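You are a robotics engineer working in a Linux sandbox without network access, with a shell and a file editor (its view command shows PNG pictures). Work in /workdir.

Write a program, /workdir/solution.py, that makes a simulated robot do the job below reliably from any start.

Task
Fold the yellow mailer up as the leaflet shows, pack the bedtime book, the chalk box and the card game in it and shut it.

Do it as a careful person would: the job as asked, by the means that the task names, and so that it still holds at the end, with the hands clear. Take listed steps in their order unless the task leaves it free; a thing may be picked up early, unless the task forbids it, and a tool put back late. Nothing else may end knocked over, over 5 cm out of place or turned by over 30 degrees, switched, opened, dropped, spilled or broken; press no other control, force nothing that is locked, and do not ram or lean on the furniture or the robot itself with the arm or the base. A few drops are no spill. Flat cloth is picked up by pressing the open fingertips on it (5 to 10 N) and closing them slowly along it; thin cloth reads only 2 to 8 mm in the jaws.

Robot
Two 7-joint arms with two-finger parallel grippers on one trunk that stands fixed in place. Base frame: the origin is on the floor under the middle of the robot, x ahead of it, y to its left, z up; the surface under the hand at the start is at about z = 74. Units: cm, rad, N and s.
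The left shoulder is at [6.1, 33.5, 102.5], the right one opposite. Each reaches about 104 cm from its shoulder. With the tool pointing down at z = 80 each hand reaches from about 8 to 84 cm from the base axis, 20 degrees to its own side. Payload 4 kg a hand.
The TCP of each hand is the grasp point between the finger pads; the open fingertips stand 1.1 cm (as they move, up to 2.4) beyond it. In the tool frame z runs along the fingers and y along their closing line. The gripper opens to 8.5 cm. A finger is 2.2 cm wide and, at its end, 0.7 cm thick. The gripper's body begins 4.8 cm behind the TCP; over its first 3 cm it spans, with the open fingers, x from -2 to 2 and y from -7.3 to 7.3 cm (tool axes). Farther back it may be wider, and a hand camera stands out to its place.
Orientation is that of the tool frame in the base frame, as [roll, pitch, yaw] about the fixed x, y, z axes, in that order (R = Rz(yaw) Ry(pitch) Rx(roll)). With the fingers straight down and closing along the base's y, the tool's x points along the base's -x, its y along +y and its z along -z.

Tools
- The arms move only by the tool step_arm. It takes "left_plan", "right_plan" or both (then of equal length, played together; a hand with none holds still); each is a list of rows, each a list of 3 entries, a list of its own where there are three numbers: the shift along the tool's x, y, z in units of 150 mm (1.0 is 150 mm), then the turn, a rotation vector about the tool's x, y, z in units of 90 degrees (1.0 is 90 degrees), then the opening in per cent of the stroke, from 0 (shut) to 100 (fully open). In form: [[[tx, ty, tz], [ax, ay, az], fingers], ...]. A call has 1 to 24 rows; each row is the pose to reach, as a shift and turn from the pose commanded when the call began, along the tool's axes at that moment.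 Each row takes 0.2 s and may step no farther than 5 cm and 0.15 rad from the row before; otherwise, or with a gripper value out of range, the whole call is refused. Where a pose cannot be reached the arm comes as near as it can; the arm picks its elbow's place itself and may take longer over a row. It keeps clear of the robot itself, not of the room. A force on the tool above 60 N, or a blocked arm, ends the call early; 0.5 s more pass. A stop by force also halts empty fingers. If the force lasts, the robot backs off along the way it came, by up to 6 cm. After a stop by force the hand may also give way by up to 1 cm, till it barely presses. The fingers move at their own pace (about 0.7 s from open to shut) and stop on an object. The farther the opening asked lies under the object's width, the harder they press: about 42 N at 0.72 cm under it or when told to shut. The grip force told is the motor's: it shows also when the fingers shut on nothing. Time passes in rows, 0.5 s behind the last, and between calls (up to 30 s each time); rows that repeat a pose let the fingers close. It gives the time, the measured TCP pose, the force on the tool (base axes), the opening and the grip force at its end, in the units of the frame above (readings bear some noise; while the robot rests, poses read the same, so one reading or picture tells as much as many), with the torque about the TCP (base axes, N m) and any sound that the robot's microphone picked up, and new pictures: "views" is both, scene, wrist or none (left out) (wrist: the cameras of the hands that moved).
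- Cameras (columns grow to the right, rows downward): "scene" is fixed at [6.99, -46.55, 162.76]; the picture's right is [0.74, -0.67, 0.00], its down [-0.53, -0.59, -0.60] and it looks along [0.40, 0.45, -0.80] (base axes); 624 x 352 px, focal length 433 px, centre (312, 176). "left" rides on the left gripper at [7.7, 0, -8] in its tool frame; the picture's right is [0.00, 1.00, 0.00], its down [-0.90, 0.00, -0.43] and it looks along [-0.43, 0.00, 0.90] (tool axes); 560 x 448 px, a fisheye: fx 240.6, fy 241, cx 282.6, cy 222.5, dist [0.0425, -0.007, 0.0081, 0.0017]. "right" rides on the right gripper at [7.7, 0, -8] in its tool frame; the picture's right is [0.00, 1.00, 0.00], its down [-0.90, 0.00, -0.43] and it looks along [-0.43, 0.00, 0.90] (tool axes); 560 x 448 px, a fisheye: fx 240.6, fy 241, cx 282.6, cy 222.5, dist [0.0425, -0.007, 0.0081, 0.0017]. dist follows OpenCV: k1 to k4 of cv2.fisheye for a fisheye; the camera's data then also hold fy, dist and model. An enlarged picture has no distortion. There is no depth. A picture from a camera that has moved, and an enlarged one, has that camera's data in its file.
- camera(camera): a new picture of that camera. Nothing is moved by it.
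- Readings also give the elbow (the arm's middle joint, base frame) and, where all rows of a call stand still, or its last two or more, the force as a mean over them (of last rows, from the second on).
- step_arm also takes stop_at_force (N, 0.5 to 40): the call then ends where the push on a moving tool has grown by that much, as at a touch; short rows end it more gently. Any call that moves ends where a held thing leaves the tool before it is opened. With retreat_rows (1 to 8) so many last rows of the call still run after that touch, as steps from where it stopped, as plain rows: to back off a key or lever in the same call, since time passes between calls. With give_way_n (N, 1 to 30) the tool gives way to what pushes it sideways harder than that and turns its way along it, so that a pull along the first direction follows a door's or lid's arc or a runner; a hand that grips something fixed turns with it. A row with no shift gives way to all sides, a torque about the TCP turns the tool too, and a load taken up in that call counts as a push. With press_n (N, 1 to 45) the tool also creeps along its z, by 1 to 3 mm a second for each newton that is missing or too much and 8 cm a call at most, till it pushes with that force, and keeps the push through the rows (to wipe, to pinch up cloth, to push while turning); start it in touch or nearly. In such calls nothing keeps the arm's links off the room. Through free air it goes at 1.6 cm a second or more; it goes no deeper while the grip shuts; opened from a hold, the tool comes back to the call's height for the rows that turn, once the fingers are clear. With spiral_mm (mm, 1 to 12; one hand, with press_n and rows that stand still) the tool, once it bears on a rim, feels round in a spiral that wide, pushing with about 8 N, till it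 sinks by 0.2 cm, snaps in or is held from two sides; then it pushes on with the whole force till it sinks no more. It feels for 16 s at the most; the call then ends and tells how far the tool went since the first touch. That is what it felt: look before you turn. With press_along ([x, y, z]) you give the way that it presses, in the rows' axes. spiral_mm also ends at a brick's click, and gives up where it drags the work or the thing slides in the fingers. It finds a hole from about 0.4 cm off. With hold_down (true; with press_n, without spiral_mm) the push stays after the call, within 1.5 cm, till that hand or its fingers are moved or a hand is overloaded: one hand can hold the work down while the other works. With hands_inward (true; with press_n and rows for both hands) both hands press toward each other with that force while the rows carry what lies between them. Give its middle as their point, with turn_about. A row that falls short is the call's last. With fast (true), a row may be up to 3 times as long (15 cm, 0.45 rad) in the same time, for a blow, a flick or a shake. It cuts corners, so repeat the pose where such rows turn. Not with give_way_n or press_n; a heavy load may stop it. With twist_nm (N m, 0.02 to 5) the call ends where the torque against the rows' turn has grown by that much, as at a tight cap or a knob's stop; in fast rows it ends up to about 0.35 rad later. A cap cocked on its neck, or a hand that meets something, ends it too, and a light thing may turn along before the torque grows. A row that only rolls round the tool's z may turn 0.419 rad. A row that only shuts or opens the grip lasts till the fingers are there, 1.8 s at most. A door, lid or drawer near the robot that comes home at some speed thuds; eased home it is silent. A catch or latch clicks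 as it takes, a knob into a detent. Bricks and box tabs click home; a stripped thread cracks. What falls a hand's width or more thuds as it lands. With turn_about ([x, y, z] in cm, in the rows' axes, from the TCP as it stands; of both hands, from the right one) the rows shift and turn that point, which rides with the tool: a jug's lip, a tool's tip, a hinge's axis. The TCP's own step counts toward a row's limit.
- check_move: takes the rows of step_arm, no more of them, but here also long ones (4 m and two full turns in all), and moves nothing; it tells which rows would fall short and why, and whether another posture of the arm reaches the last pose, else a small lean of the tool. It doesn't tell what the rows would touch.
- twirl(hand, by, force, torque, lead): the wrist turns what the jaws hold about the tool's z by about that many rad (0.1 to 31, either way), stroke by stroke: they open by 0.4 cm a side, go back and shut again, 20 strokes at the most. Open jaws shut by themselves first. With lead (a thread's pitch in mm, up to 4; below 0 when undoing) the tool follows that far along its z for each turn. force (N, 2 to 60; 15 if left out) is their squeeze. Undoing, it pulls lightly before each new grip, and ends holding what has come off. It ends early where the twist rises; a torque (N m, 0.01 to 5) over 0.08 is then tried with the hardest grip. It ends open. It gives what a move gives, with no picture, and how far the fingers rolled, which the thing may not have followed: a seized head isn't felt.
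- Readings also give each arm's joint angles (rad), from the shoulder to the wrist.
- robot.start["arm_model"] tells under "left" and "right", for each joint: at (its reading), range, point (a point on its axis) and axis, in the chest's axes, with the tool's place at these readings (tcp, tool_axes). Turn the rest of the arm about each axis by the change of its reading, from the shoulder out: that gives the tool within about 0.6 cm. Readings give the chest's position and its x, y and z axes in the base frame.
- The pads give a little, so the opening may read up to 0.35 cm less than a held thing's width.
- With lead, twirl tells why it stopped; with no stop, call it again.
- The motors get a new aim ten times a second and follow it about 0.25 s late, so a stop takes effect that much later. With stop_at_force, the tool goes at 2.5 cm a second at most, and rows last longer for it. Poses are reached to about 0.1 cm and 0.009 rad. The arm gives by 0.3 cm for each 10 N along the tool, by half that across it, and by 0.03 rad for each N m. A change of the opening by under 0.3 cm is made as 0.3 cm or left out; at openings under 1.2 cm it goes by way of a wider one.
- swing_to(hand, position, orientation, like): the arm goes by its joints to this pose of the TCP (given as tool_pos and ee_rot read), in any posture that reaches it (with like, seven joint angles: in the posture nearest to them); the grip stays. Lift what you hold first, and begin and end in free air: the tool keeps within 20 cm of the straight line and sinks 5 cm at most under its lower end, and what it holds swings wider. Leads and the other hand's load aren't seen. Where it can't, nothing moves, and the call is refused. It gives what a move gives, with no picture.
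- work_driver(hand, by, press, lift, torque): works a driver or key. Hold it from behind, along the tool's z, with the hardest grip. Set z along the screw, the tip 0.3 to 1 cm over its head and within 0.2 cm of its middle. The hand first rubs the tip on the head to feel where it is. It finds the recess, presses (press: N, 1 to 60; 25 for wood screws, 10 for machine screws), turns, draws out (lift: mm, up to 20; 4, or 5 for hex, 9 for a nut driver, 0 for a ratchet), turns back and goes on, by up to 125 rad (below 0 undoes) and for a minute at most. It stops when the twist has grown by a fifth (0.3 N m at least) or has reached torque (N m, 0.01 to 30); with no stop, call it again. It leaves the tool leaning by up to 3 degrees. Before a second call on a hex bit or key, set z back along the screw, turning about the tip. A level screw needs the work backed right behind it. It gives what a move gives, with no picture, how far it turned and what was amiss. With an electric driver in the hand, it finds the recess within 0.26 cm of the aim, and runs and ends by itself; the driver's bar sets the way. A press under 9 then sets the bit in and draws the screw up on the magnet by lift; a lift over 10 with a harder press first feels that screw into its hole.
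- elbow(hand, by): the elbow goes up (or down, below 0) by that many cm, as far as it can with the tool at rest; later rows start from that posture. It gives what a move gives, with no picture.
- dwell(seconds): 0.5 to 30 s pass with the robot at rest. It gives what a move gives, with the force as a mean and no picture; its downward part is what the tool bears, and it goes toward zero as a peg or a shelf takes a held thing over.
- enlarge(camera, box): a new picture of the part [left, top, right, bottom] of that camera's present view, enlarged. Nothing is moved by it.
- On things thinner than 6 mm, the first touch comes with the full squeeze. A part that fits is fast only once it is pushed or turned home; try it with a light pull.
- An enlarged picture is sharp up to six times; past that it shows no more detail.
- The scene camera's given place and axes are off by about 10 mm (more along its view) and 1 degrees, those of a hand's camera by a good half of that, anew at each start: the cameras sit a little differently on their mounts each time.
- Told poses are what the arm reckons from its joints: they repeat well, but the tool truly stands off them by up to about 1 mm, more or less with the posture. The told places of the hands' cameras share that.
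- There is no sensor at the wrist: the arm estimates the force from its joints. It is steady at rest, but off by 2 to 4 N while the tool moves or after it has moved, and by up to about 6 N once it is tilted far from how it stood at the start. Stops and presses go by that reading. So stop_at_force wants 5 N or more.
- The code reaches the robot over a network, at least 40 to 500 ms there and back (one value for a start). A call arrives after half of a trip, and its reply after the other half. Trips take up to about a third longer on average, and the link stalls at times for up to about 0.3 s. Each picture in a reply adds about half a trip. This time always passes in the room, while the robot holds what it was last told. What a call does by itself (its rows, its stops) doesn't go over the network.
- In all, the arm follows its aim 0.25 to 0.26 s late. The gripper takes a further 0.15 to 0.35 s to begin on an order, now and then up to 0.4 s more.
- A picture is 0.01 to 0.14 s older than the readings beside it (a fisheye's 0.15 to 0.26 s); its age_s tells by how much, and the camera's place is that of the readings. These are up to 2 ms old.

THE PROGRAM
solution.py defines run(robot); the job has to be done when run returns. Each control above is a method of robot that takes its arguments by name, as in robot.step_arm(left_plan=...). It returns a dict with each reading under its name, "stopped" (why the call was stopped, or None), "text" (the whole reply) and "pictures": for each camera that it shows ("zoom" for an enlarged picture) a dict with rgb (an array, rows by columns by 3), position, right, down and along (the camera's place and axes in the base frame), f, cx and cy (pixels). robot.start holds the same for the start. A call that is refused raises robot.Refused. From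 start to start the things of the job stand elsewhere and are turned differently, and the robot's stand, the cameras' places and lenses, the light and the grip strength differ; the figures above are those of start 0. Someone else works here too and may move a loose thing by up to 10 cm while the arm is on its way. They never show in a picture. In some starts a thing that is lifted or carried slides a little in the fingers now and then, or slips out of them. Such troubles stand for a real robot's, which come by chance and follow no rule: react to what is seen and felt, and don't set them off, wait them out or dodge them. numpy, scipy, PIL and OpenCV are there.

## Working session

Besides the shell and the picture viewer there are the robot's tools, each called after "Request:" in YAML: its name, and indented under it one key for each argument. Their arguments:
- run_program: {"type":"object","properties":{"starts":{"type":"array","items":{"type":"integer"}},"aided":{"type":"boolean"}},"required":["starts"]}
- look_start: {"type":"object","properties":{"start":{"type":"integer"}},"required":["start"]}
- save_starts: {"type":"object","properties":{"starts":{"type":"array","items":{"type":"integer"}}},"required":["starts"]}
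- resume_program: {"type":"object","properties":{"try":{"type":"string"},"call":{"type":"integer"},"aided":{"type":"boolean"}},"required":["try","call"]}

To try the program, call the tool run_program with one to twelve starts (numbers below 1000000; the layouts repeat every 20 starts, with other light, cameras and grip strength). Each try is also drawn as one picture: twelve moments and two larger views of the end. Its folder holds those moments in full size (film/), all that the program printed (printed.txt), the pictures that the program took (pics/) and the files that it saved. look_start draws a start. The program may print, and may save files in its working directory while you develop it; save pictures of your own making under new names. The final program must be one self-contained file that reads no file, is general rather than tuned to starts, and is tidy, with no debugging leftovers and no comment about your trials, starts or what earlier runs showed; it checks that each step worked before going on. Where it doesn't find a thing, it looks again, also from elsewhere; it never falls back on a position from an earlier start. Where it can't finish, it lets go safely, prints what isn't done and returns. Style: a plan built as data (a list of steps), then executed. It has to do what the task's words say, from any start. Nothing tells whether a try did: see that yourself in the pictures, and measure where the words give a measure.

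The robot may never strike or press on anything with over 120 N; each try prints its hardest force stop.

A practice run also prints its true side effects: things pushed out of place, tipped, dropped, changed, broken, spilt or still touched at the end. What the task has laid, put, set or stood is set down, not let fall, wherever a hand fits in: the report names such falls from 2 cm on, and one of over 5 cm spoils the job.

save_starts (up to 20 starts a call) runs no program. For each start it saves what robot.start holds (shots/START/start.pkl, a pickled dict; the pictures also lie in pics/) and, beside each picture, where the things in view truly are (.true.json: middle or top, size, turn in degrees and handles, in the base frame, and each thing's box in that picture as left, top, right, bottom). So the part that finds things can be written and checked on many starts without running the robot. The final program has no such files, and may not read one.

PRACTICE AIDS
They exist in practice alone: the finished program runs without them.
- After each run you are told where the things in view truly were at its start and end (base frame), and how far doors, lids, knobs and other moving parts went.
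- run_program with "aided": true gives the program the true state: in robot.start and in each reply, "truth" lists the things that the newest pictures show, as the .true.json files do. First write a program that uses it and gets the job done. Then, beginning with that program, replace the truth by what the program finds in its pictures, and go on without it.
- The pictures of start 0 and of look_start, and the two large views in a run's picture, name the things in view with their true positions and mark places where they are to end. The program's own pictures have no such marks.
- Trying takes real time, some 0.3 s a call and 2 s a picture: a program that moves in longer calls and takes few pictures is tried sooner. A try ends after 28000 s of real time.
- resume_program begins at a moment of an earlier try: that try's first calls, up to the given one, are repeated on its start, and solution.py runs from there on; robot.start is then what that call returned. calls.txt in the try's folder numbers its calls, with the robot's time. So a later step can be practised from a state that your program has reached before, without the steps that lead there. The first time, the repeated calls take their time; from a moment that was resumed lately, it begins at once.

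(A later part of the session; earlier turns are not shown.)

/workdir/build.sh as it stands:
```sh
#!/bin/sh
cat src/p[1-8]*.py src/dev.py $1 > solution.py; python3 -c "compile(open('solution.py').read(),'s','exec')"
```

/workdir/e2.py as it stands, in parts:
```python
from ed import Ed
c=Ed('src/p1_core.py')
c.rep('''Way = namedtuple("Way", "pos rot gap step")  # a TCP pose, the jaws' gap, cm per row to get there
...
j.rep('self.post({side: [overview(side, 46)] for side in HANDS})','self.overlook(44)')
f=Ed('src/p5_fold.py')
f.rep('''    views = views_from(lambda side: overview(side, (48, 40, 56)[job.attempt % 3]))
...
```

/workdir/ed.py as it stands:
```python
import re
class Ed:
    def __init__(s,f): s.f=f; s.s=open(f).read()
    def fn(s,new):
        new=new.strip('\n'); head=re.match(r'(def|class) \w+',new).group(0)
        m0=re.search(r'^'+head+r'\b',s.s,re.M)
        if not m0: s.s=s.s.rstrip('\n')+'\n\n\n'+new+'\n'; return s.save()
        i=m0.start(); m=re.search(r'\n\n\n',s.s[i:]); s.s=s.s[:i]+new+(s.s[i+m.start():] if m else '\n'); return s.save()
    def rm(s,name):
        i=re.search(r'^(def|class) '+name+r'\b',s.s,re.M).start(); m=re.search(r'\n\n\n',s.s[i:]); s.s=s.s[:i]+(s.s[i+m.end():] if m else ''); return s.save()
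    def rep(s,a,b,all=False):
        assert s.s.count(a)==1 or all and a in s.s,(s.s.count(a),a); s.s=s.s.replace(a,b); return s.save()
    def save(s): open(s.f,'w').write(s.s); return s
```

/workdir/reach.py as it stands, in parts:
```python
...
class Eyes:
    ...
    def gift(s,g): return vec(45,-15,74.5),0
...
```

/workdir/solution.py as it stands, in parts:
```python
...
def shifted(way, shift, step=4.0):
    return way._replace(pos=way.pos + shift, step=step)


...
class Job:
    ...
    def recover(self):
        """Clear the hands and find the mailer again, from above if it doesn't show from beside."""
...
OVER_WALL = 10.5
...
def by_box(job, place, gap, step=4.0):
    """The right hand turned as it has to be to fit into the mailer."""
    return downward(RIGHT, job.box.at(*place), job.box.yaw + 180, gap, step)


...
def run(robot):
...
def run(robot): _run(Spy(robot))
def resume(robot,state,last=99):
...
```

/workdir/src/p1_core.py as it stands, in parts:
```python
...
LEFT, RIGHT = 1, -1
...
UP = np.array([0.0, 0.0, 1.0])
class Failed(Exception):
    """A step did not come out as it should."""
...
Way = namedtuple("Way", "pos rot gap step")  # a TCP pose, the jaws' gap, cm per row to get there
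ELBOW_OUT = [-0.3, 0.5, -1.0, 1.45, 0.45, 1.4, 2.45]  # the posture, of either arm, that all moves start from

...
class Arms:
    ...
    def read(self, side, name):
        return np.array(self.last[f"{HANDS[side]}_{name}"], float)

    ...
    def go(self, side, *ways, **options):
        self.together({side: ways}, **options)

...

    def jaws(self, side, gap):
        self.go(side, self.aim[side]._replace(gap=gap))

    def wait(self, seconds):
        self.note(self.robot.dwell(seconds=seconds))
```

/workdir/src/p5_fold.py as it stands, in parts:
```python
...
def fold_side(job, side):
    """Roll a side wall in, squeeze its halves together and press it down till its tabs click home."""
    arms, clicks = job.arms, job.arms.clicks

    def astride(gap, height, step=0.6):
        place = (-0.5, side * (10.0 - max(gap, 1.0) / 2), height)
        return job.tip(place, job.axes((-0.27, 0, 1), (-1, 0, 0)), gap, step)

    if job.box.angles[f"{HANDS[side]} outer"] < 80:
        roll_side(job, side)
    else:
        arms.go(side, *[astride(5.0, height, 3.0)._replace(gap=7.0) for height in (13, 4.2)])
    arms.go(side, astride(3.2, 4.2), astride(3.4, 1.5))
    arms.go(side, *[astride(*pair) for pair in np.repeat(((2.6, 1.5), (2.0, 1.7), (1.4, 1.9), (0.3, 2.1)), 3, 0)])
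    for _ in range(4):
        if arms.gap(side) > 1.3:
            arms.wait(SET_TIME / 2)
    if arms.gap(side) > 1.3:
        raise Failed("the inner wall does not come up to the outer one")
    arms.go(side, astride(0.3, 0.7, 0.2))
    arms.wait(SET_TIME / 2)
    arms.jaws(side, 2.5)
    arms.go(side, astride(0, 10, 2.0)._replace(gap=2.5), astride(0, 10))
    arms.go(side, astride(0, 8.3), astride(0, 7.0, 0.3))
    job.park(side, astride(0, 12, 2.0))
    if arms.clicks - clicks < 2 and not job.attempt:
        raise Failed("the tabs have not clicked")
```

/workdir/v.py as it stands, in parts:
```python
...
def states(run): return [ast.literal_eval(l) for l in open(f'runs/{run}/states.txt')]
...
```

Request:
run_program:
  starts: [2,19,0,1,3,4,6,8]
  aided: true

```text
start 2: the program ran to its end; ended at 620 s after 285 calls; force stops 0; side effects: none; picture: runs/043_start2/film.png
truly, at the start (base frame, cm): yellow mailer middle [54.6, 20.7, 74.1], turned -54.0 degrees; bedtime book middle [55.8, -20.8, 75.3], turned -3.0 degrees; yellow mailer inside top [54.9, 21.0, 74.3], turned -54.0 degrees; chalk box middle [64.6, -21.3, 75.3], turned -93.0 degrees; card game middle [73.4, -21.8, 75.3], turned -93.0 degrees; yellow mailer front wall middle [46.7, 15.0, 74.1], turned to 0.0 degrees (shut 90.0, open 0.0); gift tray middle [64.6, -21.3, 74.5], turned -93.0 degrees; yellow mailer left outer wall middle [46.6, 31.6, 74.1], turned to 0.0 degrees (shut 90.0, open 0.0); yellow mailer left front ear middle [39.5, 24.9, 74.1], turned to -0.0 degrees (shut 90.0, open 0.0); yellow mailer left wall top middle [44.2, 34.8, 74.1], turned to 0.0 degrees (shut 90.0, open 0.0); yellow mailer back wall middle [62.5, 26.5, 74.1], turned to -0.0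 degrees (shut 90.0, open 0.0); yellow mailer left back ear middle [55.1, 36.3, 74.1], turned to 0.0 degrees (shut 90.0, open 0.0); yellow mailer left inner wall middle [41.9, 38.0, 74.1], turned to 0.0 degrees (shut 90.0, open 0.0); yellow mailer right front ear middle [54.0, 5.1, 74.1], turned to -0.0 degrees (shut 90.0, open 0.0); yellow mailer right outer wall middle [62.5, 9.8, 74.1], turned to 0.0 degrees (shut 90.0, open 0.0); yellow mailer right back ear middle [69.6, 16.5, 74.1], turned to 0.0 degrees (shut 90.0, open 0.0)
truly, at the end (base frame, cm): yellow mailer right wall top middle [47.6, 11.2, 81.5], turned to 80.7 degrees (shut 90.0, open 0.0); yellow mailer left wall top middle [47.7, 30.2, 81.5], turned to 85.6 degrees (shut 90.0, open 0.0); yellow mailer left outer wall middle [47.7, 30.5, 77.8], turned to 89.6 degrees (shut 90.0, open 0.0); yellow mailer right outer wall middle [47.6, 10.8, 77.8], turned to 89.7 degrees (shut 90.0, open 0.0); yellow mailer left lid wing middle [47.8, 29.1, 78.5], turned to 95.8 degrees (shut 90.0, open 0.0); yellow mailer right lid wing middle [47.7, 12.3, 78.5], turned to 95.9 degrees (shut 90.0, open 0.0); yellow mailer right inner wall middle [47.6, 11.5, 78.0], turned to 98.7 degrees (shut 90.0, open 0.0); yellow mailer left inner wall middle [47.7, 29.8, 77.9], turned to 93.8 degrees (shut 90.0, open 0.0); yellow mailer lid middle [47.7, 20.7, 81.2], turned to 91.2 degrees (shut 90.0, open 0.0); yellow mailer front wall middle [41.4, 20.7, 77.8], turned to 89.3 degrees (shut 90.0, open 0.0); yellow mailer back wall middle [53.7, 20.7, 77.8], turned to 91.0 degrees (shut 90.0, open 0.0); gift tray middle [64.6, -21.3, 74.5], turned -93.0 degrees
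truly, parts that move: yellow mailer front wall turns from 90 (shut) to 0 (open) degrees: 0 at the start, 0 to 156.2 on the way, 89.3 at the end; yellow mailer left outer wall turns from 90 (shut) to 0 (open) degrees: 0 at the start, -7.6 to 90.3 on the way, 89.6 at the end; yellow mailer left front ear turns from 90 (shut) to 0 (open) degrees: -0 at the start, -62.1 to 153.2 on the way, 89.6 at the end; yellow mailer left wall top turns from 90 (shut) to 0 (open) degrees: 0 at the start, -0.9 to 99.4 on the way, 85.6 at the end; yellow mailer back wall turns from 90 (shut) to 0 (open) degrees: -0 at the start, -0.1 to 91.1 on the way, 91 at the end; yellow mailer left back ear turns from 90 (shut) to 0 (open) degrees: 0 at the start, -30.5 to 146 on the way, 89.6 at the end; yellow mailer left inner wall turns from 90 (shut) to 0 (open) degrees: 0 at the start, 0 to 109.5 on the way, 93.8 at the end; yellow mailer right front ear turns from 90 (shut) to 0 (open) degrees: -0 at the start, -62.1 to 154.2 on the way, 89.6 at the end

start 19: the program ran to its end; ended at 692 s after 285 calls; force stops 0; side effects: none; picture: runs/043_start19/film.png
truly, at the start (base frame, cm): yellow mailer middle [45.2, 12.7, 74.1], turned -32.0 degrees; bedtime book middle [56.6, -41.6, 75.3], turned 90.0 degrees; yellow mailer inside top [45.4, 13.0, 74.3], turned -32.0 degrees; chalk box middle [56.6, -32.8, 75.3], turned 0.0 degrees; card game middle [56.6, -24.0, 75.3], turned 0.0 degrees; gift tray middle [56.6, -32.8, 74.5], turned 0.0 degrees; yellow mailer front wall middle [40.0, 4.4, 74.1], turned to 0.0 degrees (shut 90.0, open 0.0); yellow mailer right outer wall middle [56.7, 5.5, 74.1], turned to 0.0 degrees (shut 90.0, open 0.0); yellow mailer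 right front ear middle [50.5, -2.1, 74.1], turned to -0.0 degrees (shut 90.0, open 0.0); yellow mailer back wall middle [50.5, 21.0, 74.1], turned to -0.0 degrees (shut 90.0, open 0.0); yellow mailer left outer wall middle [33.8, 19.8, 74.1], turned to -0.0 degrees (shut 90.0, open 0.0); yellow mailer left front ear middle [29.7, 11.0, 74.1], turned to -0.0 degrees (shut 90.0, open 0.0); yellow mailer right wall top middle [60.0, 3.4, 74.1], turned to 0.0 degrees (shut 90.0, open 0.0); yellow mailer right back ear middle [60.8, 14.3, 74.1], turned to 0.0 degrees (shut 90.0, open 0.0); yellow mailer left back ear middle [40.0, 27.4, 74.1], turned to 0.0 degrees (shut 90.0, open 0.0); yellow mailer left wall top middle [30.4, 22.0, 74.1], turned to 0.0 degrees (shut 90.0, open 0.0)
truly, at the end (base frame, cm): yellow mailer right wall top middle [47.6, 10.9, 81.5], turned to 80.4 degrees (shut 90.0, open 0.0); yellow mailer left wall top middle [47.6, 29.9, 81.5], turned to 88.9 degrees (shut 90.0, open 0.0); yellow mailer right outer wall middle [47.5, 10.5, 77.8], turned to 89.7 degrees (shut 90.0, open 0.0); yellow mailer left outer wall middle [47.6, 30.2, 77.8], turned to 89.6 degrees (shut 90.0, open 0.0); yellow mailer right lid wing middle [47.7, 11.9, 78.5], turned to 95.3 degrees (shut 90.0, open 0.0); yellow mailer left lid wing middle [47.8, 28.8, 78.5], turned to 95.5 degrees (shut 90.0, open 0.0); yellow mailer right inner wall middle [47.6, 11.2, 78.0], turned to 98.9 degrees (shut 90.0, open 0.0); yellow mailer left inner wall middle [47.6, 29.5, 77.9], turned to 90.5 degrees (shut 90.0, open 0.0); yellow mailer lid middle [47.6, 20.4, 81.2], turned to 91.2 degrees (shut 90.0, open 0.0); yellow mailer front wall middle [41.4, 20.4, 77.8], turned to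 89.3 degrees (shut 90.0, open 0.0); yellow mailer back wall middle [53.7, 20.4, 77.8], turned to 91.0 degrees (shut 90.0, open 0.0); gift tray middle [56.6, -32.8, 74.5], turned 0.0 degrees
truly, parts that move: yellow mailer front wall turns from 90 (shut) to 0 (open) degrees: 0 at the start, 0 to 156.7 on the way, 89.3 at the end; yellow mailer right outer wall turns from 90 (shut) to 0 (open) degrees: 0 at the start, 0 to 90.3 on the way, 89.7 at the end; yellow mailer right front ear turns from 90 (shut) to 0 (open) degrees: -0 at the start, -63.8 to 153.2 on the way, 89.6 at the end; yellow mailer back wall turns from 90 (shut) to 0 (open) degrees: -0 at the start, -0 to 91.1 on the way, 91 at the end; yellow mailer left outer wall turns from 90 (shut) to 0 (open) degrees: -0 at the start, -11.3 to 90.4 on the way, 89.6 at the end; yellow mailer left front ear turns from 90 (shut) to 0 (open) degrees: -0 at the start, -63.8 to 155.7 on the way, 89.5 at the end; yellow mailer right wall top turns from 90 (shut) to 0 (open) degrees: 0 at the start, 0 to 99.5 on the way, 80.4 at the end; yellow mailer right back ear turns from 90 (shut) to 0 (open) degrees: 0 at the start, -53 to 145.9 on the way, 89.6 at the end

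start 0: the program ran to its end; ended at 614 s after 285 calls; force stops 0; side effects: none; picture: runs/043_start0/film.png
truly, at the start (base frame, cm): yellow mailer middle [43.0, 9.8, 74.1], turned -80.0 degrees; bedtime book middle [42.8, -41.4, 75.3], turned 32.0 degrees; yellow mailer inside top [43.4, 9.9, 74.3], turned -80.0 degrees; chalk box middle [50.3, -36.8, 75.3], turned -58.0 degrees; card game middle [57.8, -32.2, 75.3], turned -58.0 degrees; yellow mailer back wall middle [52.6, 11.5, 74.1], turned to -0.0 degrees (shut 90.0, open 0.0); gift tray middle [50.3, -36.8, 74.5], turned -58.0 degrees; yellow mailer lid middle [62.1, 13.1, 74.1], turned to -0.0 degrees (shut 90.0, open 0.0); yellow mailer right back ear middle [54.6, -0.6, 74.1], turned to 0.0 degrees (shut 90.0, open 0.0); yellow mailer left back ear middle [50.4, 23.5, 74.1], turned to 0.0 degrees (shut 90.0, open 0.0); yellow mailer right lid wing middle [64.1, 1.8, 74.1], turned to 0.0 degrees (shut 90.0, open 0.0); yellow mailer left lid wing middle [60.2, 24.4, 74.1], turned to 0.0 degrees (shut 90.0, open 0.0); yellow mailer right outer wall middle [45.3, -3.5, 74.1], turned to 0.0 degrees (shut 90.0, open 0.0); yellow mailer left outer wall middle [40.7, 23.1, 74.1], turned to 0.0 degrees (shut 90.0, open 0.0); yellow mailer tuck flap middle [71.3, 14.7, 74.1], turned to -0.0 degrees (shut 90.0, open 0.0); yellow mailer right wall top middle [45.9, -7.4, 74.1], turned to 0.0 degrees (shut 90.0, open 0.0)
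truly, at the end (base frame, cm): yellow mailer right wall top middle [47.1, 11.2, 81.5], turned to 82.0 degrees (shut 90.0, open 0.0); yellow mailer left wall top middle [47.2, 30.2, 81.5], turned to 87.8 degrees (shut 90.0, open 0.0); yellow mailer left outer wall middle [47.2, 30.6, 77.8], turned to 89.6 degrees (shut 90.0, open 0.0); yellow mailer right outer wall middle [47.1, 10.9, 77.8], turned to 89.7 degrees (shut 90.0, open 0.0); yellow mailer left lid wing middle [47.4, 29.1, 78.5], turned to 96.2 degrees (shut 90.0, open 0.0); yellow mailer right lid wing middle [47.2, 12.3, 78.5], turned to 96.2 degrees (shut 90.0, open 0.0); yellow mailer right inner wall middle [47.1, 11.6, 77.9], turned to 97.4 degrees (shut 90.0, open 0.0); yellow mailer left inner wall middle [47.2, 29.9, 77.9], turned to 91.6 degrees (shut 90.0, open 0.0); yellow mailer lid middle [47.2, 20.7, 81.2], turned to 91.2 degrees (shut 90.0, open 0.0); yellow mailer front wall middle [41.0, 20.8, 77.8], turned to 89.3 degrees (shut 90.0, open 0.0); yellow mailer back wall middle [53.3, 20.7, 77.8], turned to 91.0 degrees (shut 90.0, open 0.0); gift tray middle [50.3, -36.8, 74.5], turned -58.0 degrees
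truly, parts that move: yellow mailer back wall turns from 90 (shut) to 0 (open) degrees: -0 at the start, -0.1 to 91.1 on the way, 91 at the end; yellow mailer lid turns from 90 (shut) to 0 (open) degrees: -0 at the start, -13.7 to 91.2 on the way, 91.2 at the end; yellow mailer right back ear turns from 90 (shut) to 0 (open) degrees: 0 at the start, -54 to 145.7 on the way, 89.6 at the end; yellow mailer left back ear turns from 90 (shut) to 0 (open) degrees: 0 at the start, -46.1 to 146.6 on the way, 89.6 at the end; yellow mailer right lid wing turns from 90 (shut) to 0 (open) degrees: 0 at the start, -28 to 161.7 on the way, 96.2 at the end; yellow mailer left lid wing turns from 90 (shut) to 0 (open) degrees: 0 at the start, 0 to 161.7 on the way, 96.2 at the end; yellow mailer right outer wall turns from 90 (shut) to 0 (open) degrees: 0 at the start, 0 to 90.3 on the way, 89.7 at the end; yellow mailer left outer wall turns from 90 (shut) to 0 (open) degrees: 0 at the start, -11 to 90.3 on the way, 89.6 at the end

start 1: the program ran to its end; ended at 698 s after 285 calls; force stops 0; side effects: none; picture: runs/043_start1/film.png
truly, at the start (base frame, cm): yellow mailer middle [44.3, 11.9, 74.1], turned -119.0 degrees; bedtime book middle [53.2, -39.5, 75.3], turned 109.0 degrees; yellow mailer inside top [44.6, 11.7, 74.3], turned -119.0 degrees; chalk box middle [50.3, -31.2, 75.3], turned 19.0 degrees; card game middle [47.4, -22.9, 75.3], turned 19.0 degrees; yellow mailer back wall middle [52.9, 7.2, 74.1], turned to -0.0 degrees (shut 90.0, open 0.0); gift tray middle [50.3, -31.2, 74.5], turned 19.0 degrees; yellow mailer front wall middle [35.7, 16.6, 74.1], turned to 0.0 degrees (shut 90.0, open 0.0); yellow mailer right outer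 wall middle [37.8, 0.0, 74.1], turned to 0.0 degrees (shut 90.0, open 0.0); yellow mailer left outer wall middle [50.7, 23.8, 74.1], turned to 0.0 degrees (shut 90.0, open 0.0); yellow mailer right back ear middle [46.9, -3.5, 74.1], turned to 0.0 degrees (shut 90.0, open 0.0); yellow mailer left back ear middle [58.6, 18.1, 74.1], turned to 0.0 degrees (shut 90.0, open 0.0); yellow mailer right front ear middle [29.9, 5.8, 74.1], turned to -0.0 degrees (shut 90.0, open 0.0); yellow mailer left front ear middle [41.6, 27.3, 74.1], turned to -0.0 degrees (shut 90.0, open 0.0); yellow mailer right wall top middle [35.9, -3.5, 74.1], turned to 0.0 degrees (shut 90.0, open 0.0); yellow mailer left wall top middle [52.6, 27.3, 74.1], turned to 0.0 degrees (shut 90.0, open 0.0)
truly, at the end (base frame, cm): yellow mailer right wall top middle [47.2, 10.9, 81.5], turned to 81.2 degrees (shut 90.0, open 0.0); yellow mailer left wall top middle [47.3, 30.0, 81.5], turned to 88.8 degrees (shut 90.0, open 0.0); yellow mailer left outer wall middle [47.3, 30.3, 77.8], turned to 89.6 degrees (shut 90.0, open 0.0); yellow mailer right outer wall middle [47.2, 10.6, 77.8], turned to 89.7 degrees (shut 90.0, open 0.0); yellow mailer left lid wing middle [47.4, 28.9, 78.5], turned to 95.7 degrees (shut 90.0, open 0.0); yellow mailer right lid wing middle [47.3, 12.1, 78.5], turned to 96.6 degrees (shut 90.0, open 0.0); yellow mailer right inner wall middle [47.2, 11.3, 78.0], turned to 98.2 degrees (shut 90.0, open 0.0); yellow mailer left inner wall middle [47.3, 29.6, 77.9], turned to 90.7 degrees (shut 90.0, open 0.0); yellow mailer lid middle [47.3, 20.4, 81.2], turned to 91.2 degrees (shut 90.0, open 0.0); yellow mailer front wall middle [41.0, 20.5, 77.8], turned to 89.3 degrees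 (shut 90.0, open 0.0); yellow mailer back wall middle [53.3, 20.4, 77.8], turned to 91.0 degrees (shut 90.0, open 0.0); gift tray middle [50.3, -31.2, 74.5], turned 19.0 degrees; mailer leaflet middle [85.9, 2.1, 87.3], turned -90.0 degrees
truly, parts that move: yellow mailer back wall turns from 90 (shut) to 0 (open) degrees: -0 at the start, -0.1 to 91.1 on the way, 91 at the end; yellow mailer front wall turns from 90 (shut) to 0 (open) degrees: 0 at the start, 0 to 157.9 on the way, 89.3 at the end; yellow mailer right outer wall turns from 90 (shut) to 0 (open) degrees: 0 at the start, 0 to 90.3 on the way, 89.7 at the end; yellow mailer left outer wall turns from 90 (shut) to 0 (open) degrees: 0 at the start, -5.6 to 90.3 on the way, 89.6 at the end; yellow mailer right back ear turns from 90 (shut) to 0 (open) degrees: 0 at the start, -51.3 to 145.4 on the way, 89.6 at the end; yellow mailer left back ear turns from 90 (shut) to 0 (open) degrees: 0 at the start, -40.9 to 145.1 on the way, 89.6 at the end; yellow mailer right front ear turns from 90 (shut) to 0 (open) degrees: -0 at the start, -68 to 152 on the way, 89.6 at the end; yellow mailer left front ear turns from 90 (shut) to 0 (open) degrees: -0 at the start, -68 to 154.6 on the way, 89.5 at the end

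start 3: the program ran to its end; ended at 649 s after 287 calls; force stops 0; side effects: none; picture: runs/043_start3/film.png
truly, at the start (base frame, cm): yellow mailer middle [44.0, 18.5, 74.1], turned -79.0 degrees; bedtime book middle [42.8, -20.6, 75.3], turned 27.0 degrees; yellow mailer inside top [44.4, 18.6, 74.3], turned -79.0 degrees; chalk box middle [50.6, -16.6, 75.3], turned -63.0 degrees; card game middle [58.5, -12.6, 75.3], turned -63.0 degrees; gift tray middle [50.6, -16.6, 74.5], turned -63.0 degrees; yellow mailer back wall middle [53.7, 20.4, 74.1], turned to -0.0 degrees (shut 90.0, open 0.0); yellow mailer left back ear middle [51.2, 32.4, 74.1], turned to 0.0 degrees (shut 90.0, open 0.0); yellow mailer left outer wall middle [41.5, 31.8, 74.1], turned to 0.0 degrees (shut 90.0, open 0.0); yellow mailer left wall top middle [40.8, 35.7, 74.1], turned to 0.0 degrees (shut 90.0, open 0.0); yellow mailer right inner wall middle [48.0, -2.5, 74.1], turned to 0.0 degrees (shut 90.0, open 0.0); yellow mailer lid middle [63.1, 22.2, 74.1], turned to 0.0 degrees (shut 90.0, open 0.0); yellow mailer left lid wing middle [61.0, 33.4, 74.1], turned to 0.0 degrees (shut 90.0, open 0.0); yellow mailer front wall middle [34.4, 16.7, 74.1], turned to 0.0 degrees (shut 90.0, open 0.0); yellow mailer left front ear middle [32.2, 28.7, 74.1], turned to -0.0 degrees (shut 90.0, open 0.0); yellow mailer left inner wall middle [40.0, 39.5, 74.1], turned to 0.0 degrees (shut 90.0, open 0.0)
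truly, at the end (base frame, cm): yellow mailer right wall top middle [47.0, 11.0, 81.5], turned to 80.5 degrees (shut 90.0, open 0.0); yellow mailer left wall top middle [47.0, 30.0, 81.4], turned to 93.0 degrees (shut 90.0, open 0.0); yellow mailer right outer wall middle [47.0, 10.7, 77.8], turned to 89.7 degrees (shut 90.0, open 0.0); yellow mailer left outer wall middle [47.0, 30.4, 77.8], turned to 89.6 degrees (shut 90.0, open 0.0); yellow mailer right lid wing middle [47.1, 12.1, 78.5], turned to 95.9 degrees (shut 90.0, open 0.0); yellow mailer left lid wing middle [47.1, 28.9, 78.5], turned to 96.8 degrees (shut 90.0, open 0.0); yellow mailer right inner wall middle [47.0, 11.4, 78.0], turned to 98.9 degrees (shut 90.0, open 0.0); yellow mailer left inner wall middle [47.0, 29.6, 77.8], turned to 86.5 degrees (shut 90.0, open 0.0); gift tray middle [50.6, -16.6, 74.5], turned -63.0 degrees; yellow mailer lid middle [47.0, 20.5, 81.2], turned to 91.2 degrees (shut 90.0, open 0.0); yellow mailer front wall middle [40.8, 20.5, 77.8], turned to 89.3 degrees (shut 90.0, open 0.0); yellow mailer back wall middle [53.1, 20.5, 77.8], turned to 91.0 degrees (shut 90.0, open 0.0)
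truly, parts that move: yellow mailer back wall turns from 90 (shut) to 0 (open) degrees: -0 at the start, -0.1 to 91.1 on the way, 91 at the end; yellow mailer left back ear turns from 90 (shut) to 0 (open) degrees: 0 at the start, -44.7 to 145.8 on the way, 89.6 at the end; yellow mailer left outer wall turns from 90 (shut) to 0 (open) degrees: 0 at the start, -3.9 to 90.3 on the way, 89.6 at the end; yellow mailer left wall top turns from 90 (shut) to 0 (open) degrees: 0 at the start, -0.6 to 99.6 on the way, 93 at the end; yellow mailer right inner wall turns from 90 (shut) to 0 (open) degrees: 0 at the start, 0 to 109.4 on the way, 98.9 at the end; yellow mailer lid turns from 90 (shut) to 0 (open) degrees: 0 at the start, -14.4 to 91.2 on the way, 91.2 at the end; yellow mailer left lid wing turns from 90 (shut) to 0 (open) degrees: 0 at the start, 0 to 162.6 on the way, 96.8 at the end; yellow mailer front wall turns from 90 (shut) to 0 (open) degrees: 0 at the start, 0 to 156.2 on the way, 89.3 at the end

start 4: the program ran to its end; ended at 620 s after 285 calls; force stops 0; side effects: none; picture: runs/043_start4/film.png
truly, at the start (base frame, cm): yellow mailer middle [50.4, 12.9, 74.1], turned -29.0 degrees; bedtime book middle [52.0, -34.4, 75.3], turned 37.0 degrees; yellow mailer inside top [50.6, 13.3, 74.3], turned -29.0 degrees; chalk box middle [59.0, -29.2, 75.3], turned -53.0 degrees; card game middle [66.1, -23.9, 75.3], turned -53.0 degrees; gift tray middle [59.0, -29.2, 74.5], turned -53.0 degrees; yellow mailer front wall middle [45.8, 4.3, 74.1], turned to 0.0 degrees (shut 90.0, open 0.0); yellow mailer left front ear middle [35.0, 10.3, 74.1], turned to -0.0 degrees (shut 90.0, open 0.0); yellow mailer left outer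 wall middle [38.6, 19.3, 74.1], turned to -0.0 degrees (shut 90.0, open 0.0); yellow mailer right front ear middle [56.6, -1.4, 74.1], turned to -0.0 degrees (shut 90.0, open 0.0); yellow mailer right outer wall middle [62.3, 6.5, 74.1], turned to 0.0 degrees (shut 90.0, open 0.0); yellow mailer back wall middle [55.1, 21.5, 74.1], turned to -0.0 degrees (shut 90.0, open 0.0); yellow mailer left wall top middle [35.1, 21.2, 74.1], turned to 0.0 degrees (shut 90.0, open 0.0); yellow mailer left back ear middle [44.3, 27.2, 74.1], turned to 0.0 degrees (shut 90.0, open 0.0); yellow mailer right wall top middle [65.8, 4.6, 74.1], turned to 0.0 degrees (shut 90.0, open 0.0); yellow mailer left inner wall middle [31.6, 23.1, 74.1], turned to -0.0 degrees (shut 90.0, open 0.0)
truly, at the end (base frame, cm): yellow mailer right wall top middle [46.7, 10.7, 81.5], turned to 80.5 degrees (shut 90.0, open 0.0); yellow mailer left wall top middle [47.2, 29.8, 81.5], turned to 80.4 degrees (shut 90.0, open 0.0); yellow mailer right outer wall middle [46.7, 10.4, 77.8], turned to 89.7 degrees (shut 90.0, open 0.0); yellow mailer right lid wing middle [46.9, 11.8, 78.5], turned to 96.3 degrees (shut 90.0, open 0.0); yellow mailer right inner wall middle [46.7, 11.1, 78.0], turned to 98.9 degrees (shut 90.0, open 0.0); yellow mailer left outer wall middle [47.2, 30.1, 77.8], turned to 89.7 degrees (shut 90.0, open 0.0); yellow mailer left lid wing middle [47.3, 28.7, 78.5], turned to 95.7 degrees (shut 90.0, open 0.0); yellow mailer left inner wall middle [47.2, 29.4, 78.0], turned to 98.9 degrees (shut 90.0, open 0.0); yellow mailer lid middle [47.0, 20.2, 81.2], turned to 91.2 degrees (shut 90.0, open 0.0); yellow mailer front wall middle [40.8, 20.4, 77.8], turned to 89.3 degrees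 (shut 90.0, open 0.0); yellow mailer back wall middle [53.0, 20.1, 77.8], turned to 91.0 degrees (shut 90.0, open 0.0); gift tray middle [59.0, -29.2, 74.5], turned -53.0 degrees
truly, parts that move: yellow mailer front wall turns from 90 (shut) to 0 (open) degrees: 0 at the start, 0 to 155.6 on the way, 89.3 at the end; yellow mailer left front ear turns from 90 (shut) to 0 (open) degrees: -0 at the start, -60.2 to 153.8 on the way, 89.6 at the end; yellow mailer left outer wall turns from 90 (shut) to 0 (open) degrees: -0 at the start, -10 to 90.3 on the way, 89.7 at the end; yellow mailer right front ear turns from 90 (shut) to 0 (open) degrees: -0 at the start, -60.2 to 155.3 on the way, 89.6 at the end; yellow mailer right outer wall turns from 90 (shut) to 0 (open) degrees: 0 at the start, 0 to 90.3 on the way, 89.7 at the end; yellow mailer back wall turns from 90 (shut) to 0 (open) degrees: -0 at the start, -0.1 to 91.1 on the way, 91 at the end; yellow mailer left wall top turns from 90 (shut) to 0 (open) degrees: 0 at the start, -0.7 to 99.6 on the way, 80.4 at the end; yellow mailer left back ear turns from 90 (shut) to 0 (open) degrees: 0 at the start, -30.7 to 144.1 on the way, 89.6 at the end

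start 6: the program ran to its end; ended at 656 s after 305 calls; force stops 0; side effects: none; picture: runs/043_start6/film.png
truly, at the start (base frame, cm): yellow mailer middle [39.8, 16.2, 74.1], turned -91.0 degrees; bedtime book middle [34.4, -25.1, 75.3], turned 27.0 degrees; yellow mailer inside top [40.2, 16.2, 74.3], turned -91.0 degrees; chalk box middle [42.3, -21.1, 75.3], turned -63.0 degrees; card game middle [50.1, -17.0, 75.3], turned -63.0 degrees; gift tray middle [42.3, -21.1, 74.5], turned -63.0 degrees; yellow mailer back wall middle [49.6, 16.0, 74.1], turned to -0.0 degrees (shut 90.0, open 0.0); yellow mailer right back ear middle [49.2, 3.7, 74.1], turned to 0.0 degrees (shut 90.0, open 0.0); yellow mailer right outer wall middle [39.5, 2.7, 74.1], turned to 0.0 degrees (shut 90.0, open 0.0); yellow mailer right wall top middle [39.4, -1.3, 74.1], turned to 0.0 degrees (shut 90.0, open 0.0); yellow mailer right inner wall middle [39.3, -5.2, 74.1], turned to 0.0 degrees (shut 90.0, open 0.0); yellow mailer lid middle [59.2, 15.8, 74.1], turned to -0.0 degrees (shut 90.0, open 0.0); yellow mailer front wall middle [30.0, 16.4, 74.1], turned to 0.0 degrees (shut 90.0, open 0.0); yellow mailer right lid wing middle [59.0, 4.3, 74.1], turned to 0.0 degrees (shut 90.0, open 0.0); yellow mailer right front ear middle [29.8, 4.1, 74.1], turned to -0.0 degrees (shut 90.0, open 0.0); yellow mailer left back ear middle [49.7, 28.2, 74.1], turned to 0.0 degrees (shut 90.0, open 0.0)
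truly, at the end (base frame, cm): yellow mailer right wall top middle [47.1, 11.0, 81.5], turned to 80.7 degrees (shut 90.0, open 0.0); yellow mailer left wall top middle [47.2, 30.1, 81.4], turned to 92.7 degrees (shut 90.0, open 0.0); yellow mailer right outer wall middle [47.1, 10.7, 77.8], turned to 89.7 degrees (shut 90.0, open 0.0); yellow mailer left outer wall middle [47.2, 30.4, 77.8], turned to 89.6 degrees (shut 90.0, open 0.0); yellow mailer right lid wing middle [47.2, 12.2, 78.5], turned to 97.2 degrees (shut 90.0, open 0.0); yellow mailer right inner wall middle [47.1, 11.4, 78.0], turned to 98.6 degrees (shut 90.0, open 0.0); yellow mailer left lid wing middle [47.3, 29.0, 78.5], turned to 96.2 degrees (shut 90.0, open 0.0); yellow mailer left inner wall middle [47.2, 29.7, 77.8], turned to 86.7 degrees (shut 90.0, open 0.0); yellow mailer lid middle [47.2, 20.6, 81.2], turned to 91.2 degrees (shut 90.0, open 0.0); gift tray middle [42.3, -21.1, 74.5], turned -63.0 degrees; yellow mailer front wall middle [40.9, 20.6, 77.8], turned to 89.3 degrees (shut 90.0, open 0.0); yellow mailer back wall middle [53.2, 20.5, 77.8], turned to 91.0 degrees (shut 90.0, open 0.0)
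truly, parts that move: yellow mailer back wall turns from 90 (shut) to 0 (open) degrees: -0 at the start, -0.2 to 91.1 on the way, 91 at the end; yellow mailer right back ear turns from 90 (shut) to 0 (open) degrees: 0 at the start, -52.4 to 145.6 on the way, 89.6 at the end; yellow mailer right outer wall turns from 90 (shut) to 0 (open) degrees: 0 at the start, 0 to 90.3 on the way, 89.7 at the end; yellow mailer right wall top turns from 90 (shut) to 0 (open) degrees: 0 at the start, 0 to 99.5 on the way, 80.7 at the end; yellow mailer right inner wall turns from 90 (shut) to 0 (open) degrees: 0 at the start, 0 to 109.6 on the way, 98.6 at the end; yellow mailer lid turns from 90 (shut) to 0 (open) degrees: -0 at the start, -14.5 to 91.2 on the way, 91.2 at the end; yellow mailer front wall turns from 90 (shut) to 0 (open) degrees: 0 at the start, 0 to 156.9 on the way, 89.3 at the end; yellow mailer right lid wing turns from 90 (shut) to 0 (open) degrees: 0 at the start, -28.2 to 163.5 on the way, 97.2 at the end

start 8: the program ran to its end; ended at 687 s after 326 calls; force stops 0; side effects: none; picture: runs/043_start8/film.png
truly, at the start (base frame, cm): yellow mailer middle [51.0, 13.5, 74.1], turned -113.0 degrees; bedtime book middle [46.2, -20.2, 75.3], turned -45.0 degrees; yellow mailer inside top [51.3, 13.3, 74.3], turned -113.0 degrees; chalk box middle [52.5, -26.4, 75.3], turned -135.0 degrees; card game middle [58.7, -32.6, 75.3], turned -135.0 degrees; gift tray middle [52.5, -26.4, 74.5], turned -135.0 degrees; yellow mailer right inner wall middle [42.8, -6.3, 74.1], turned to 0.0 degrees (shut 90.0, open 0.0); yellow mailer front wall middle [41.9, 17.2, 74.1], turned to 0.0 degrees (shut 90.0, open 0.0); yellow mailer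 right wall top middle [44.3, -2.7, 74.1], turned to 0.0 degrees (shut 90.0, open 0.0); yellow mailer right front ear middle [37.3, 5.9, 74.1], turned to -0.0 degrees (shut 90.0, open 0.0); yellow mailer right outer wall middle [45.8, 1.0, 74.1], turned to 0.0 degrees (shut 90.0, open 0.0); yellow mailer right back ear middle [55.2, -1.5, 74.1], turned to 0.0 degrees (shut 90.0, open 0.0); yellow mailer left front ear middle [46.7, 28.5, 74.1], turned to -0.0 degrees (shut 90.0, open 0.0); yellow mailer right lid wing middle [64.5, -4.5, 74.1], turned to 0.0 degrees (shut 90.0, open 0.0); yellow mailer back wall middle [60.0, 9.7, 74.1], turned to -0.0 degrees (shut 90.0, open 0.0); yellow mailer left outer wall middle [56.1, 26.0, 74.1], turned to 0.0 degrees (shut 90.0, open 0.0)
truly, at the end (base frame, cm): yellow mailer right wall top middle [47.2, 11.1, 81.5], turned to 80.9 degrees (shut 90.0, open 0.0); yellow mailer left wall top middle [47.1, 30.2, 81.5], turned to 87.5 degrees (shut 90.0, open 0.0); yellow mailer right outer wall middle [47.2, 10.8, 77.8], turned to 89.7 degrees (shut 90.0, open 0.0); yellow mailer left outer wall middle [47.1, 30.5, 77.8], turned to 89.6 degrees (shut 90.0, open 0.0); yellow mailer right lid wing middle [47.3, 12.3, 78.5], turned to 96.9 degrees (shut 90.0, open 0.0); yellow mailer right inner wall middle [47.2, 11.5, 78.0], turned to 98.5 degrees (shut 90.0, open 0.0); yellow mailer left lid wing middle [47.3, 29.1, 78.5], turned to 95.6 degrees (shut 90.0, open 0.0); yellow mailer left inner wall middle [47.1, 29.8, 77.9], turned to 91.9 degrees (shut 90.0, open 0.0); yellow mailer lid middle [47.2, 20.6, 81.2], turned to 91.2 degrees (shut 90.0, open 0.0); yellow mailer front wall middle [41.0, 20.6, 77.8], turned to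 89.4 degrees (shut 90.0, open 0.0); yellow mailer back wall middle [53.3, 20.7, 77.8], turned to 91.0 degrees (shut 90.0, open 0.0); gift tray middle [52.5, -26.4, 74.5], turned -135.0 degrees
truly, parts that move: yellow mailer right inner wall turns from 90 (shut) to 0 (open) degrees: 0 at the start, 0 to 109.3 on the way, 98.5 at the end; yellow mailer front wall turns from 90 (shut) to 0 (open) degrees: 0 at the start, 0 to 156.6 on the way, 89.4 at the end; yellow mailer right wall top turns from 90 (shut) to 0 (open) degrees: 0 at the start, 0 to 99.6 on the way, 80.9 at the end; yellow mailer right front ear turns from 90 (shut) to 0 (open) degrees: -0 at the start, -63.4 to 152.9 on the way, 89.6 at the end; yellow mailer right outer wall turns from 90 (shut) to 0 (open) degrees: 0 at the start, 0 to 90.3 on the way, 89.7 at the end; yellow mailer right back ear turns from 90 (shut) to 0 (open) degrees: 0 at the start, -52.2 to 146.4 on the way, 89.6 at the end; yellow mailer left front ear turns from 90 (shut) to 0 (open) degrees: -0 at the start, -63.4 to 155.5 on the way, 89.6 at the end; yellow mailer right lid wing turns from 90 (shut) to 0 (open) degrees: 0 at the start, -28 to 162.8 on the way, 96.9 at the end
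```

```bash
cd /workdir && cp -r src bak/src_043; ./sm 043; awk '/^STEP 9/,/^STEP 11/' runs/043_start3/log.txt | grep fold_side | cut -c1-150
```

```text
== runs/043_start0/ [283] t614
The mailer is folded, packed and shut.
== runs/043_start1/ [283] t696
The mailer is folded, packed and shut.
== runs/043_start19/ [283] t691
The mailer is folded, packed and shut.
== runs/043_start2/ [283] t620
The mailer is folded, packed and shut.
== runs/043_start3/ [285] t648
The mailer is folded, packed and shut.
== runs/043_start4/ [283] t620
The mailer is folded, packed and shut.
== runs/043_start6/ [303] t656
[212] put_in:3 ['stopped in row 11 (right hand): the held thing left the tool
pack the card game: stopped in row 11 (right hand): the held thing left the tool
The mailer is folded, packed and shut.
== runs/043_start8/ [324] t687
[166] put_in:3 ['stopped in row 5 (right hand): the held thing left the tool
pack the bedtime book: stopped in row 5 (right hand): the held thing left the tool
[230] put_in:5 ['heard: thud', 'stopped in row 8 (right hand): the held thing left the tool
pack the card game: stopped in row 8 (right hand): the held thing left the tool
[242] drag:4 ["stopped in row 12 (right hand): the force on the tool changed by as much as was asked
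The mailer is folded, packed and shut.
[118] fold_side:12 t292 R[ 4 -1  7] g3.5 e125 (43.1 27.6 0.1 -1 t0) ri=57  
[119] fold_side:13 t295 R[ 2  0 -1] g0.9 e126 (43.1 27.6 0.2 -1 t0) ri=109 rt=70  
[120] fold_side:19 t297 R[-2 -5 16] g0.9 e126 (43.1 27.6 0.1 0 t0)   
[121] fold_side:20 t301 L[ 2  0 -1] g0.3 e130 R[-1 -5 15] g0.9 e126 (43.1 27.7 0.1 0 t0) ri=105 rt=75  
[122] fold_side:21 t303 R[3 2 0] g2.6 e126 (43.0 27.5 0.1 -1 t0) ri=102 rt=77  
[123] fold_side:22 t305 R[1 0 1] g0.0 e130 (43.0 27.5 0.1 -1 t0)   
[124] fold_side:23 t308 R[ 1  0 12] g0.0 e129 (43.0 27.5 0.1 -1 t0) rt=80 ri=98 !['heard: click, click'] 
[125] fold_side:24 t312 R[ 0 -1  2] g8.5 e142 (43.0 27.5 0.1 -1 t0)   
[141] fold_side:12 t341 L[2 3 8] g3.5 e137 (43.0 27.5 0.0 -1 t0) li=58  
[142] fold_side:13 t344 L[-1  0 -4] g1.0 e138 (43.2 27.5 0.2 -1 t1) li=108 lfe=89 lt=71 b=88  
[143] fold_side:19 t346 L[-5  0 24] g1.0 e137 (43.1 27.5 0.0 -1 t0) li=99 lt=81 !['heard: click, click'] 
[144] fold_side:20 t350 L[-5  0 24] g1.0 e137 R[ 2 -1  5] g0.3 e131 (43.1 27.5 0.0 -1 t0)   
[145] fold_side:21 t352 L[-1 -1  1] g2.6 e137 (43.0 27.5 0.1 -1 t0)   
[146] fold_side:22 t355 L[ 1 -2  0] g0.0 e140 (43.0 27.6 0.1 -1 t0)   
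[147] fold_side:23 t357 L[-1 -2 24] g0.0 e140 (43.0 27.6 0.1 -1 t0) lt=93 li=86  
[148] fold_side:24 t361 L[ 2 -2 -1] g8.5 e131 (43.0 27.6 0.1 -1 t0)   
```

View /workdir/runs/043_start8/film.png

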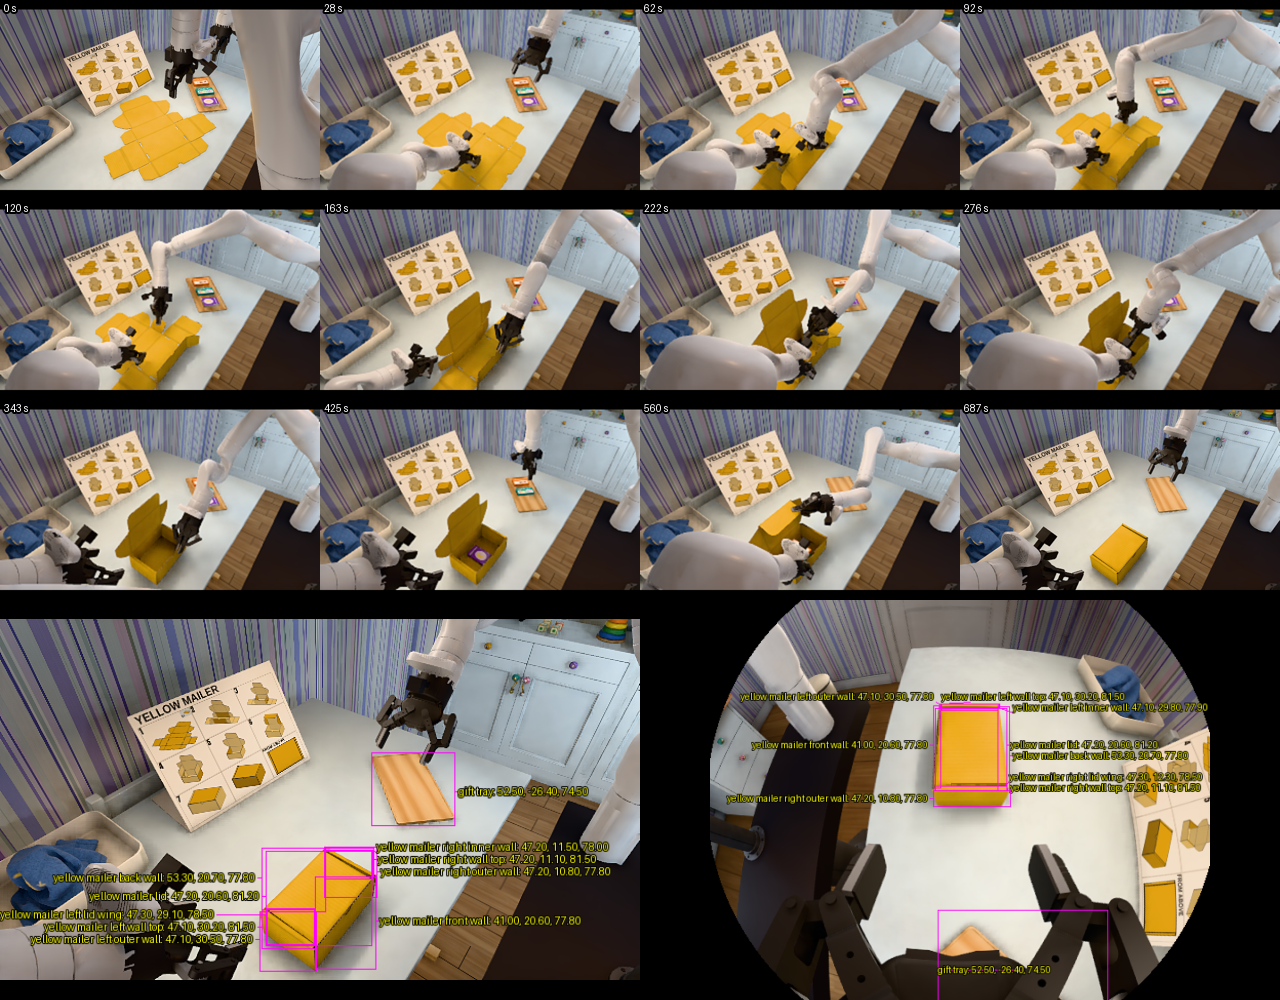

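```bash
cd /workdir && for d in runs/04[23]*; do echo -n "${d#runs/} "; grep -E "fold_side:(19|23)" $d/log.txt | sed -E 's/.*fold_side:([0-9]+) t[0-9]+ ([LR]\[[^]]*\]).*t[0-9]\)/\2/; s/!\[.heard: /*/; s/click/c/g; s/[lr]i=[0-9]+//; s/ +/ /g' | tr '\n' '|'; echo; done; grep -h "^GIFT" runs/043_start8/log.txt | tail -9; awk '/^\[230\]/,/^\[250\]/' runs/043_start8/log.txt | grep -E "card\[|drag" | cut -c1-130
```

```text
042_start16 R[-5 -4 17] |R[-4 -2 15] rt=81 *c, c'] |L[-7 4 21] |L[-3 0 18] lt=84 *c, c'] |
042_start17 R[-3 -6 17] |R[-2 -4 14] rt=82 *c, c'] |L[-5 -3 23] lt=80 *c, c'] |L[-5 -1 24] lt=89 |
042_start18 R[ 0 -4 13] |R[-2 -3 12] rt=80 *c, c'] |L[-4 -1 24] lt=80 *c, c'] |L[-4 0 21] lt=84 |
042_start19 R[-1 -9 17] |R[-1 -3 14] rt=81 *c, c'] |L[-5 1 23] lt=75 |L[-3 -1 20] lt=85 |
042_start2 
042_start5 R[-6 -7 17] |R[-4 0 13] rt=80 *c, c'] |L[-4 2 28] |L[-4 1 22] lt=87 b=89 *c, c'] |
042_start7 R[-8 -6 21] |R[-4 -2 14] rt=80 *c, c'] |R[-4 -5 18] |R[-3 -2 14] |L[-5 6 26] |L[-5 1 17] lt=81 *c, c'] |
042_start9 R[-3 -4 12] |R[-3 -3 15] rt=80 *c, c'] |L[-6 -2 25] lt=80 *c, c'] |L[-4 -1 21] lt=85 |
043_start0 R[-5 -7 20] |R[-4 -3 15] rt=81 *c, c'] |L[-5 3 28] lt=71 |L[-4 0 23] lt=87 *c, c'] |
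043_start1 R[-5 -2 18] |R[-2 0 16] rt=81 *c, c'] |L[-2 -2 14] lt=81 *c, c'] |L[-3 0 23] lt=88 |
043_start19 R[ 0 -6 16] |R[-2 -4 15] rt=80 *c, c'] |L[-2 5 27] lt=80 *c, c'] |L[-3 0 19] lt=88 |
043_start2 R[ -3 -10 18] |R[-1 -4 13] rt=80 b=87 *c, c'] |L[-6 1 21] |L[-4 0 22] lt=85 b=89 *c, c'] |
043_start3 R[-2 -5 16] |R[ 1 0 12] rt=80 *c, c'] |L[-5 0 24] lt=81 *c, c'] |L[-1 -2 24] lt=93 |
043_start4 R[-4 -4 18] |R[-5 -2 12] rt=80 b=87 *c, c'] |L[-6 2 22] lt=71 |L[-4 -2 18] lt=80 b=89 *c, c'] |
043_start6 R[ 0 -4 16] |R[-2 -1 14] rt=80 *c, c'] |L[-1 4 26] lt=80 *c, c'] |L[-3 2 25] lt=93 |
043_start8 R[-6 -5 14] rt=74 |R[-3 -2 12] rt=80 *c, c'] |L[-1 0 17] lt=80 b=88 *c, c'] |L[-4 -2 20] lt=87 |
GIFT card 0.74 [ 58.6 -32.8  76. ] 226 err [-0.1 -0.2 -0.1]
GIFT card 0.81 [ 58.7 -32.6  76. ] 226 err [ 0.  -0.  -0.1]
GIFT card 0.83 [ 58.7 -32.6  76.2] 226 err [0.  0.  0.1]
GIFT card 0.38 [47.8 18.7 78.4] 180 err [-0.3 10.8  2.8]
GIFT card 0.80 [47.9  7.5 76. ] 1 err [-0.2 -0.4  0.4]
GIFT card 0.53 [48.1 -0.5 76. ] 347 err [-0.4 -0.   0.4]
GIFT card 0.69 [48.4 -0.6 75.6] 347 err [-0.1 -0.1 -0. ]
GIFT card 0.77 [48.  20.7 85.7] 1 err [ 0. -0.  0.]
GIFT card 0.87 [47.9 20.7 79. ] 1 err [ 0.  -0.1 -0.1]
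[230] put_in:5 t478 R[-1 -1  2] g5.2 e126 (47.4 20.8 0.0 0 t0)  card[48.1, 7.9, 74.8] y1 t0 !['heard: thud', 'stopped in row 8 (ri
[241] drag:3 t499 R[-1 -2  0] g0.0 e126 (47.4 20.8 0.0 0 t0)   
[242] drag:4 t502 R[ 0 -1  2] g0.0 e124 (47.4 20.8 0.0 0 t0)  !["stopped in row 12 (right hand): the force on the tool changed by 
[243] drag:6 t508 R[-2 -2 -1] g0.0 e133 (47.4 20.8 0.0 0 t0)  card[48.5, -0.5, 74.8] y-13 t0  
```

```bash
cd /workdir && python3 - <<'E'
from ed import Ed
f=Ed('src/p5_fold.py')
f.rep('''    arms.go(side, astride(0, 8.3), astride(0, 7.0, 0.3))
''','''    arms.go(side, astride(0, 8.3), astride(0, 7.2, 0.3))
    arms.bear_down(side, 23)
''')
c=Ed('src/p1_core.py')
c.rep('''    def jaws(self, side, gap):''','''    def bear_down(self, side, force):
        """Lower a hand that rests on something till it presses about this hard."""
        for _ in range(3):
            at, depth = self.aim[side], (force - self.read(side, "force")[2]) / STIFFNESS
            self.go(side, at._replace(pos=at.pos - np.clip(depth, 0, 0.4) * UP, step=0.15))

    def jaws(self, side, gap):''')
c.rep('ELBOW_OUT = [','STIFFNESS = 30.0  # N for each cm that the arm gives\nELBOW_OUT = [')
E
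cat > rs <<'E'
#!/bin/sh
# rs RUN STEP LAST [extra.py] : build solution.py that resumes RUN at STEP; prints the call number
S=$(grep "^($2," runs/$1/states.txt | head -1)
{ [ -n "$4" ] && cat $4; echo "STATE=$S"; echo "def run(robot): resume(robot,STATE,$3)"; } > /tmp/extra.py
./build.sh /tmp/extra.py; echo "$S" | cut -d, -f2
E
chmod +x rs; cat > x_drop.py <<'E'
DROPS={'bedtime book':[-11.5],'chalk box':[-8.0],'card game':[-5]}
_put=put_in
def put_in(job,gift):
    if not DROPS.get(gift.name): return _put(job,gift)
    v=DROPS[gift.name].pop(0); arms,grip=job.arms,job.arms.aim[RIGHT].gap
    arms.go(RIGHT, shifted(arms.aim[RIGHT], 3.6 * UP, 1.5), by_box(job,(0,-26,4.5),grip,3.0),by_box(job,(0,-18,OVER_WALL),grip,3.0),by_box(job,(0,v,OVER_WALL),grip,3.0))
    arms.jaws(RIGHT,grip+1); arms.wait(1); arms.jaws(RIGHT,grip)
    raise Failed('DROP at %s'%v)
_co=carry_out
def carry_out(job,step):
    global TRIES
    TRIES=2 if step.action is pack else 1
    r=_co(job,step); job.recover(); return True
E
./rs 043_start9 12 14 x_drop.py 2>/dev/null; ./rs 043_start3 12 14 x_drop.py
```

```text
 152
```

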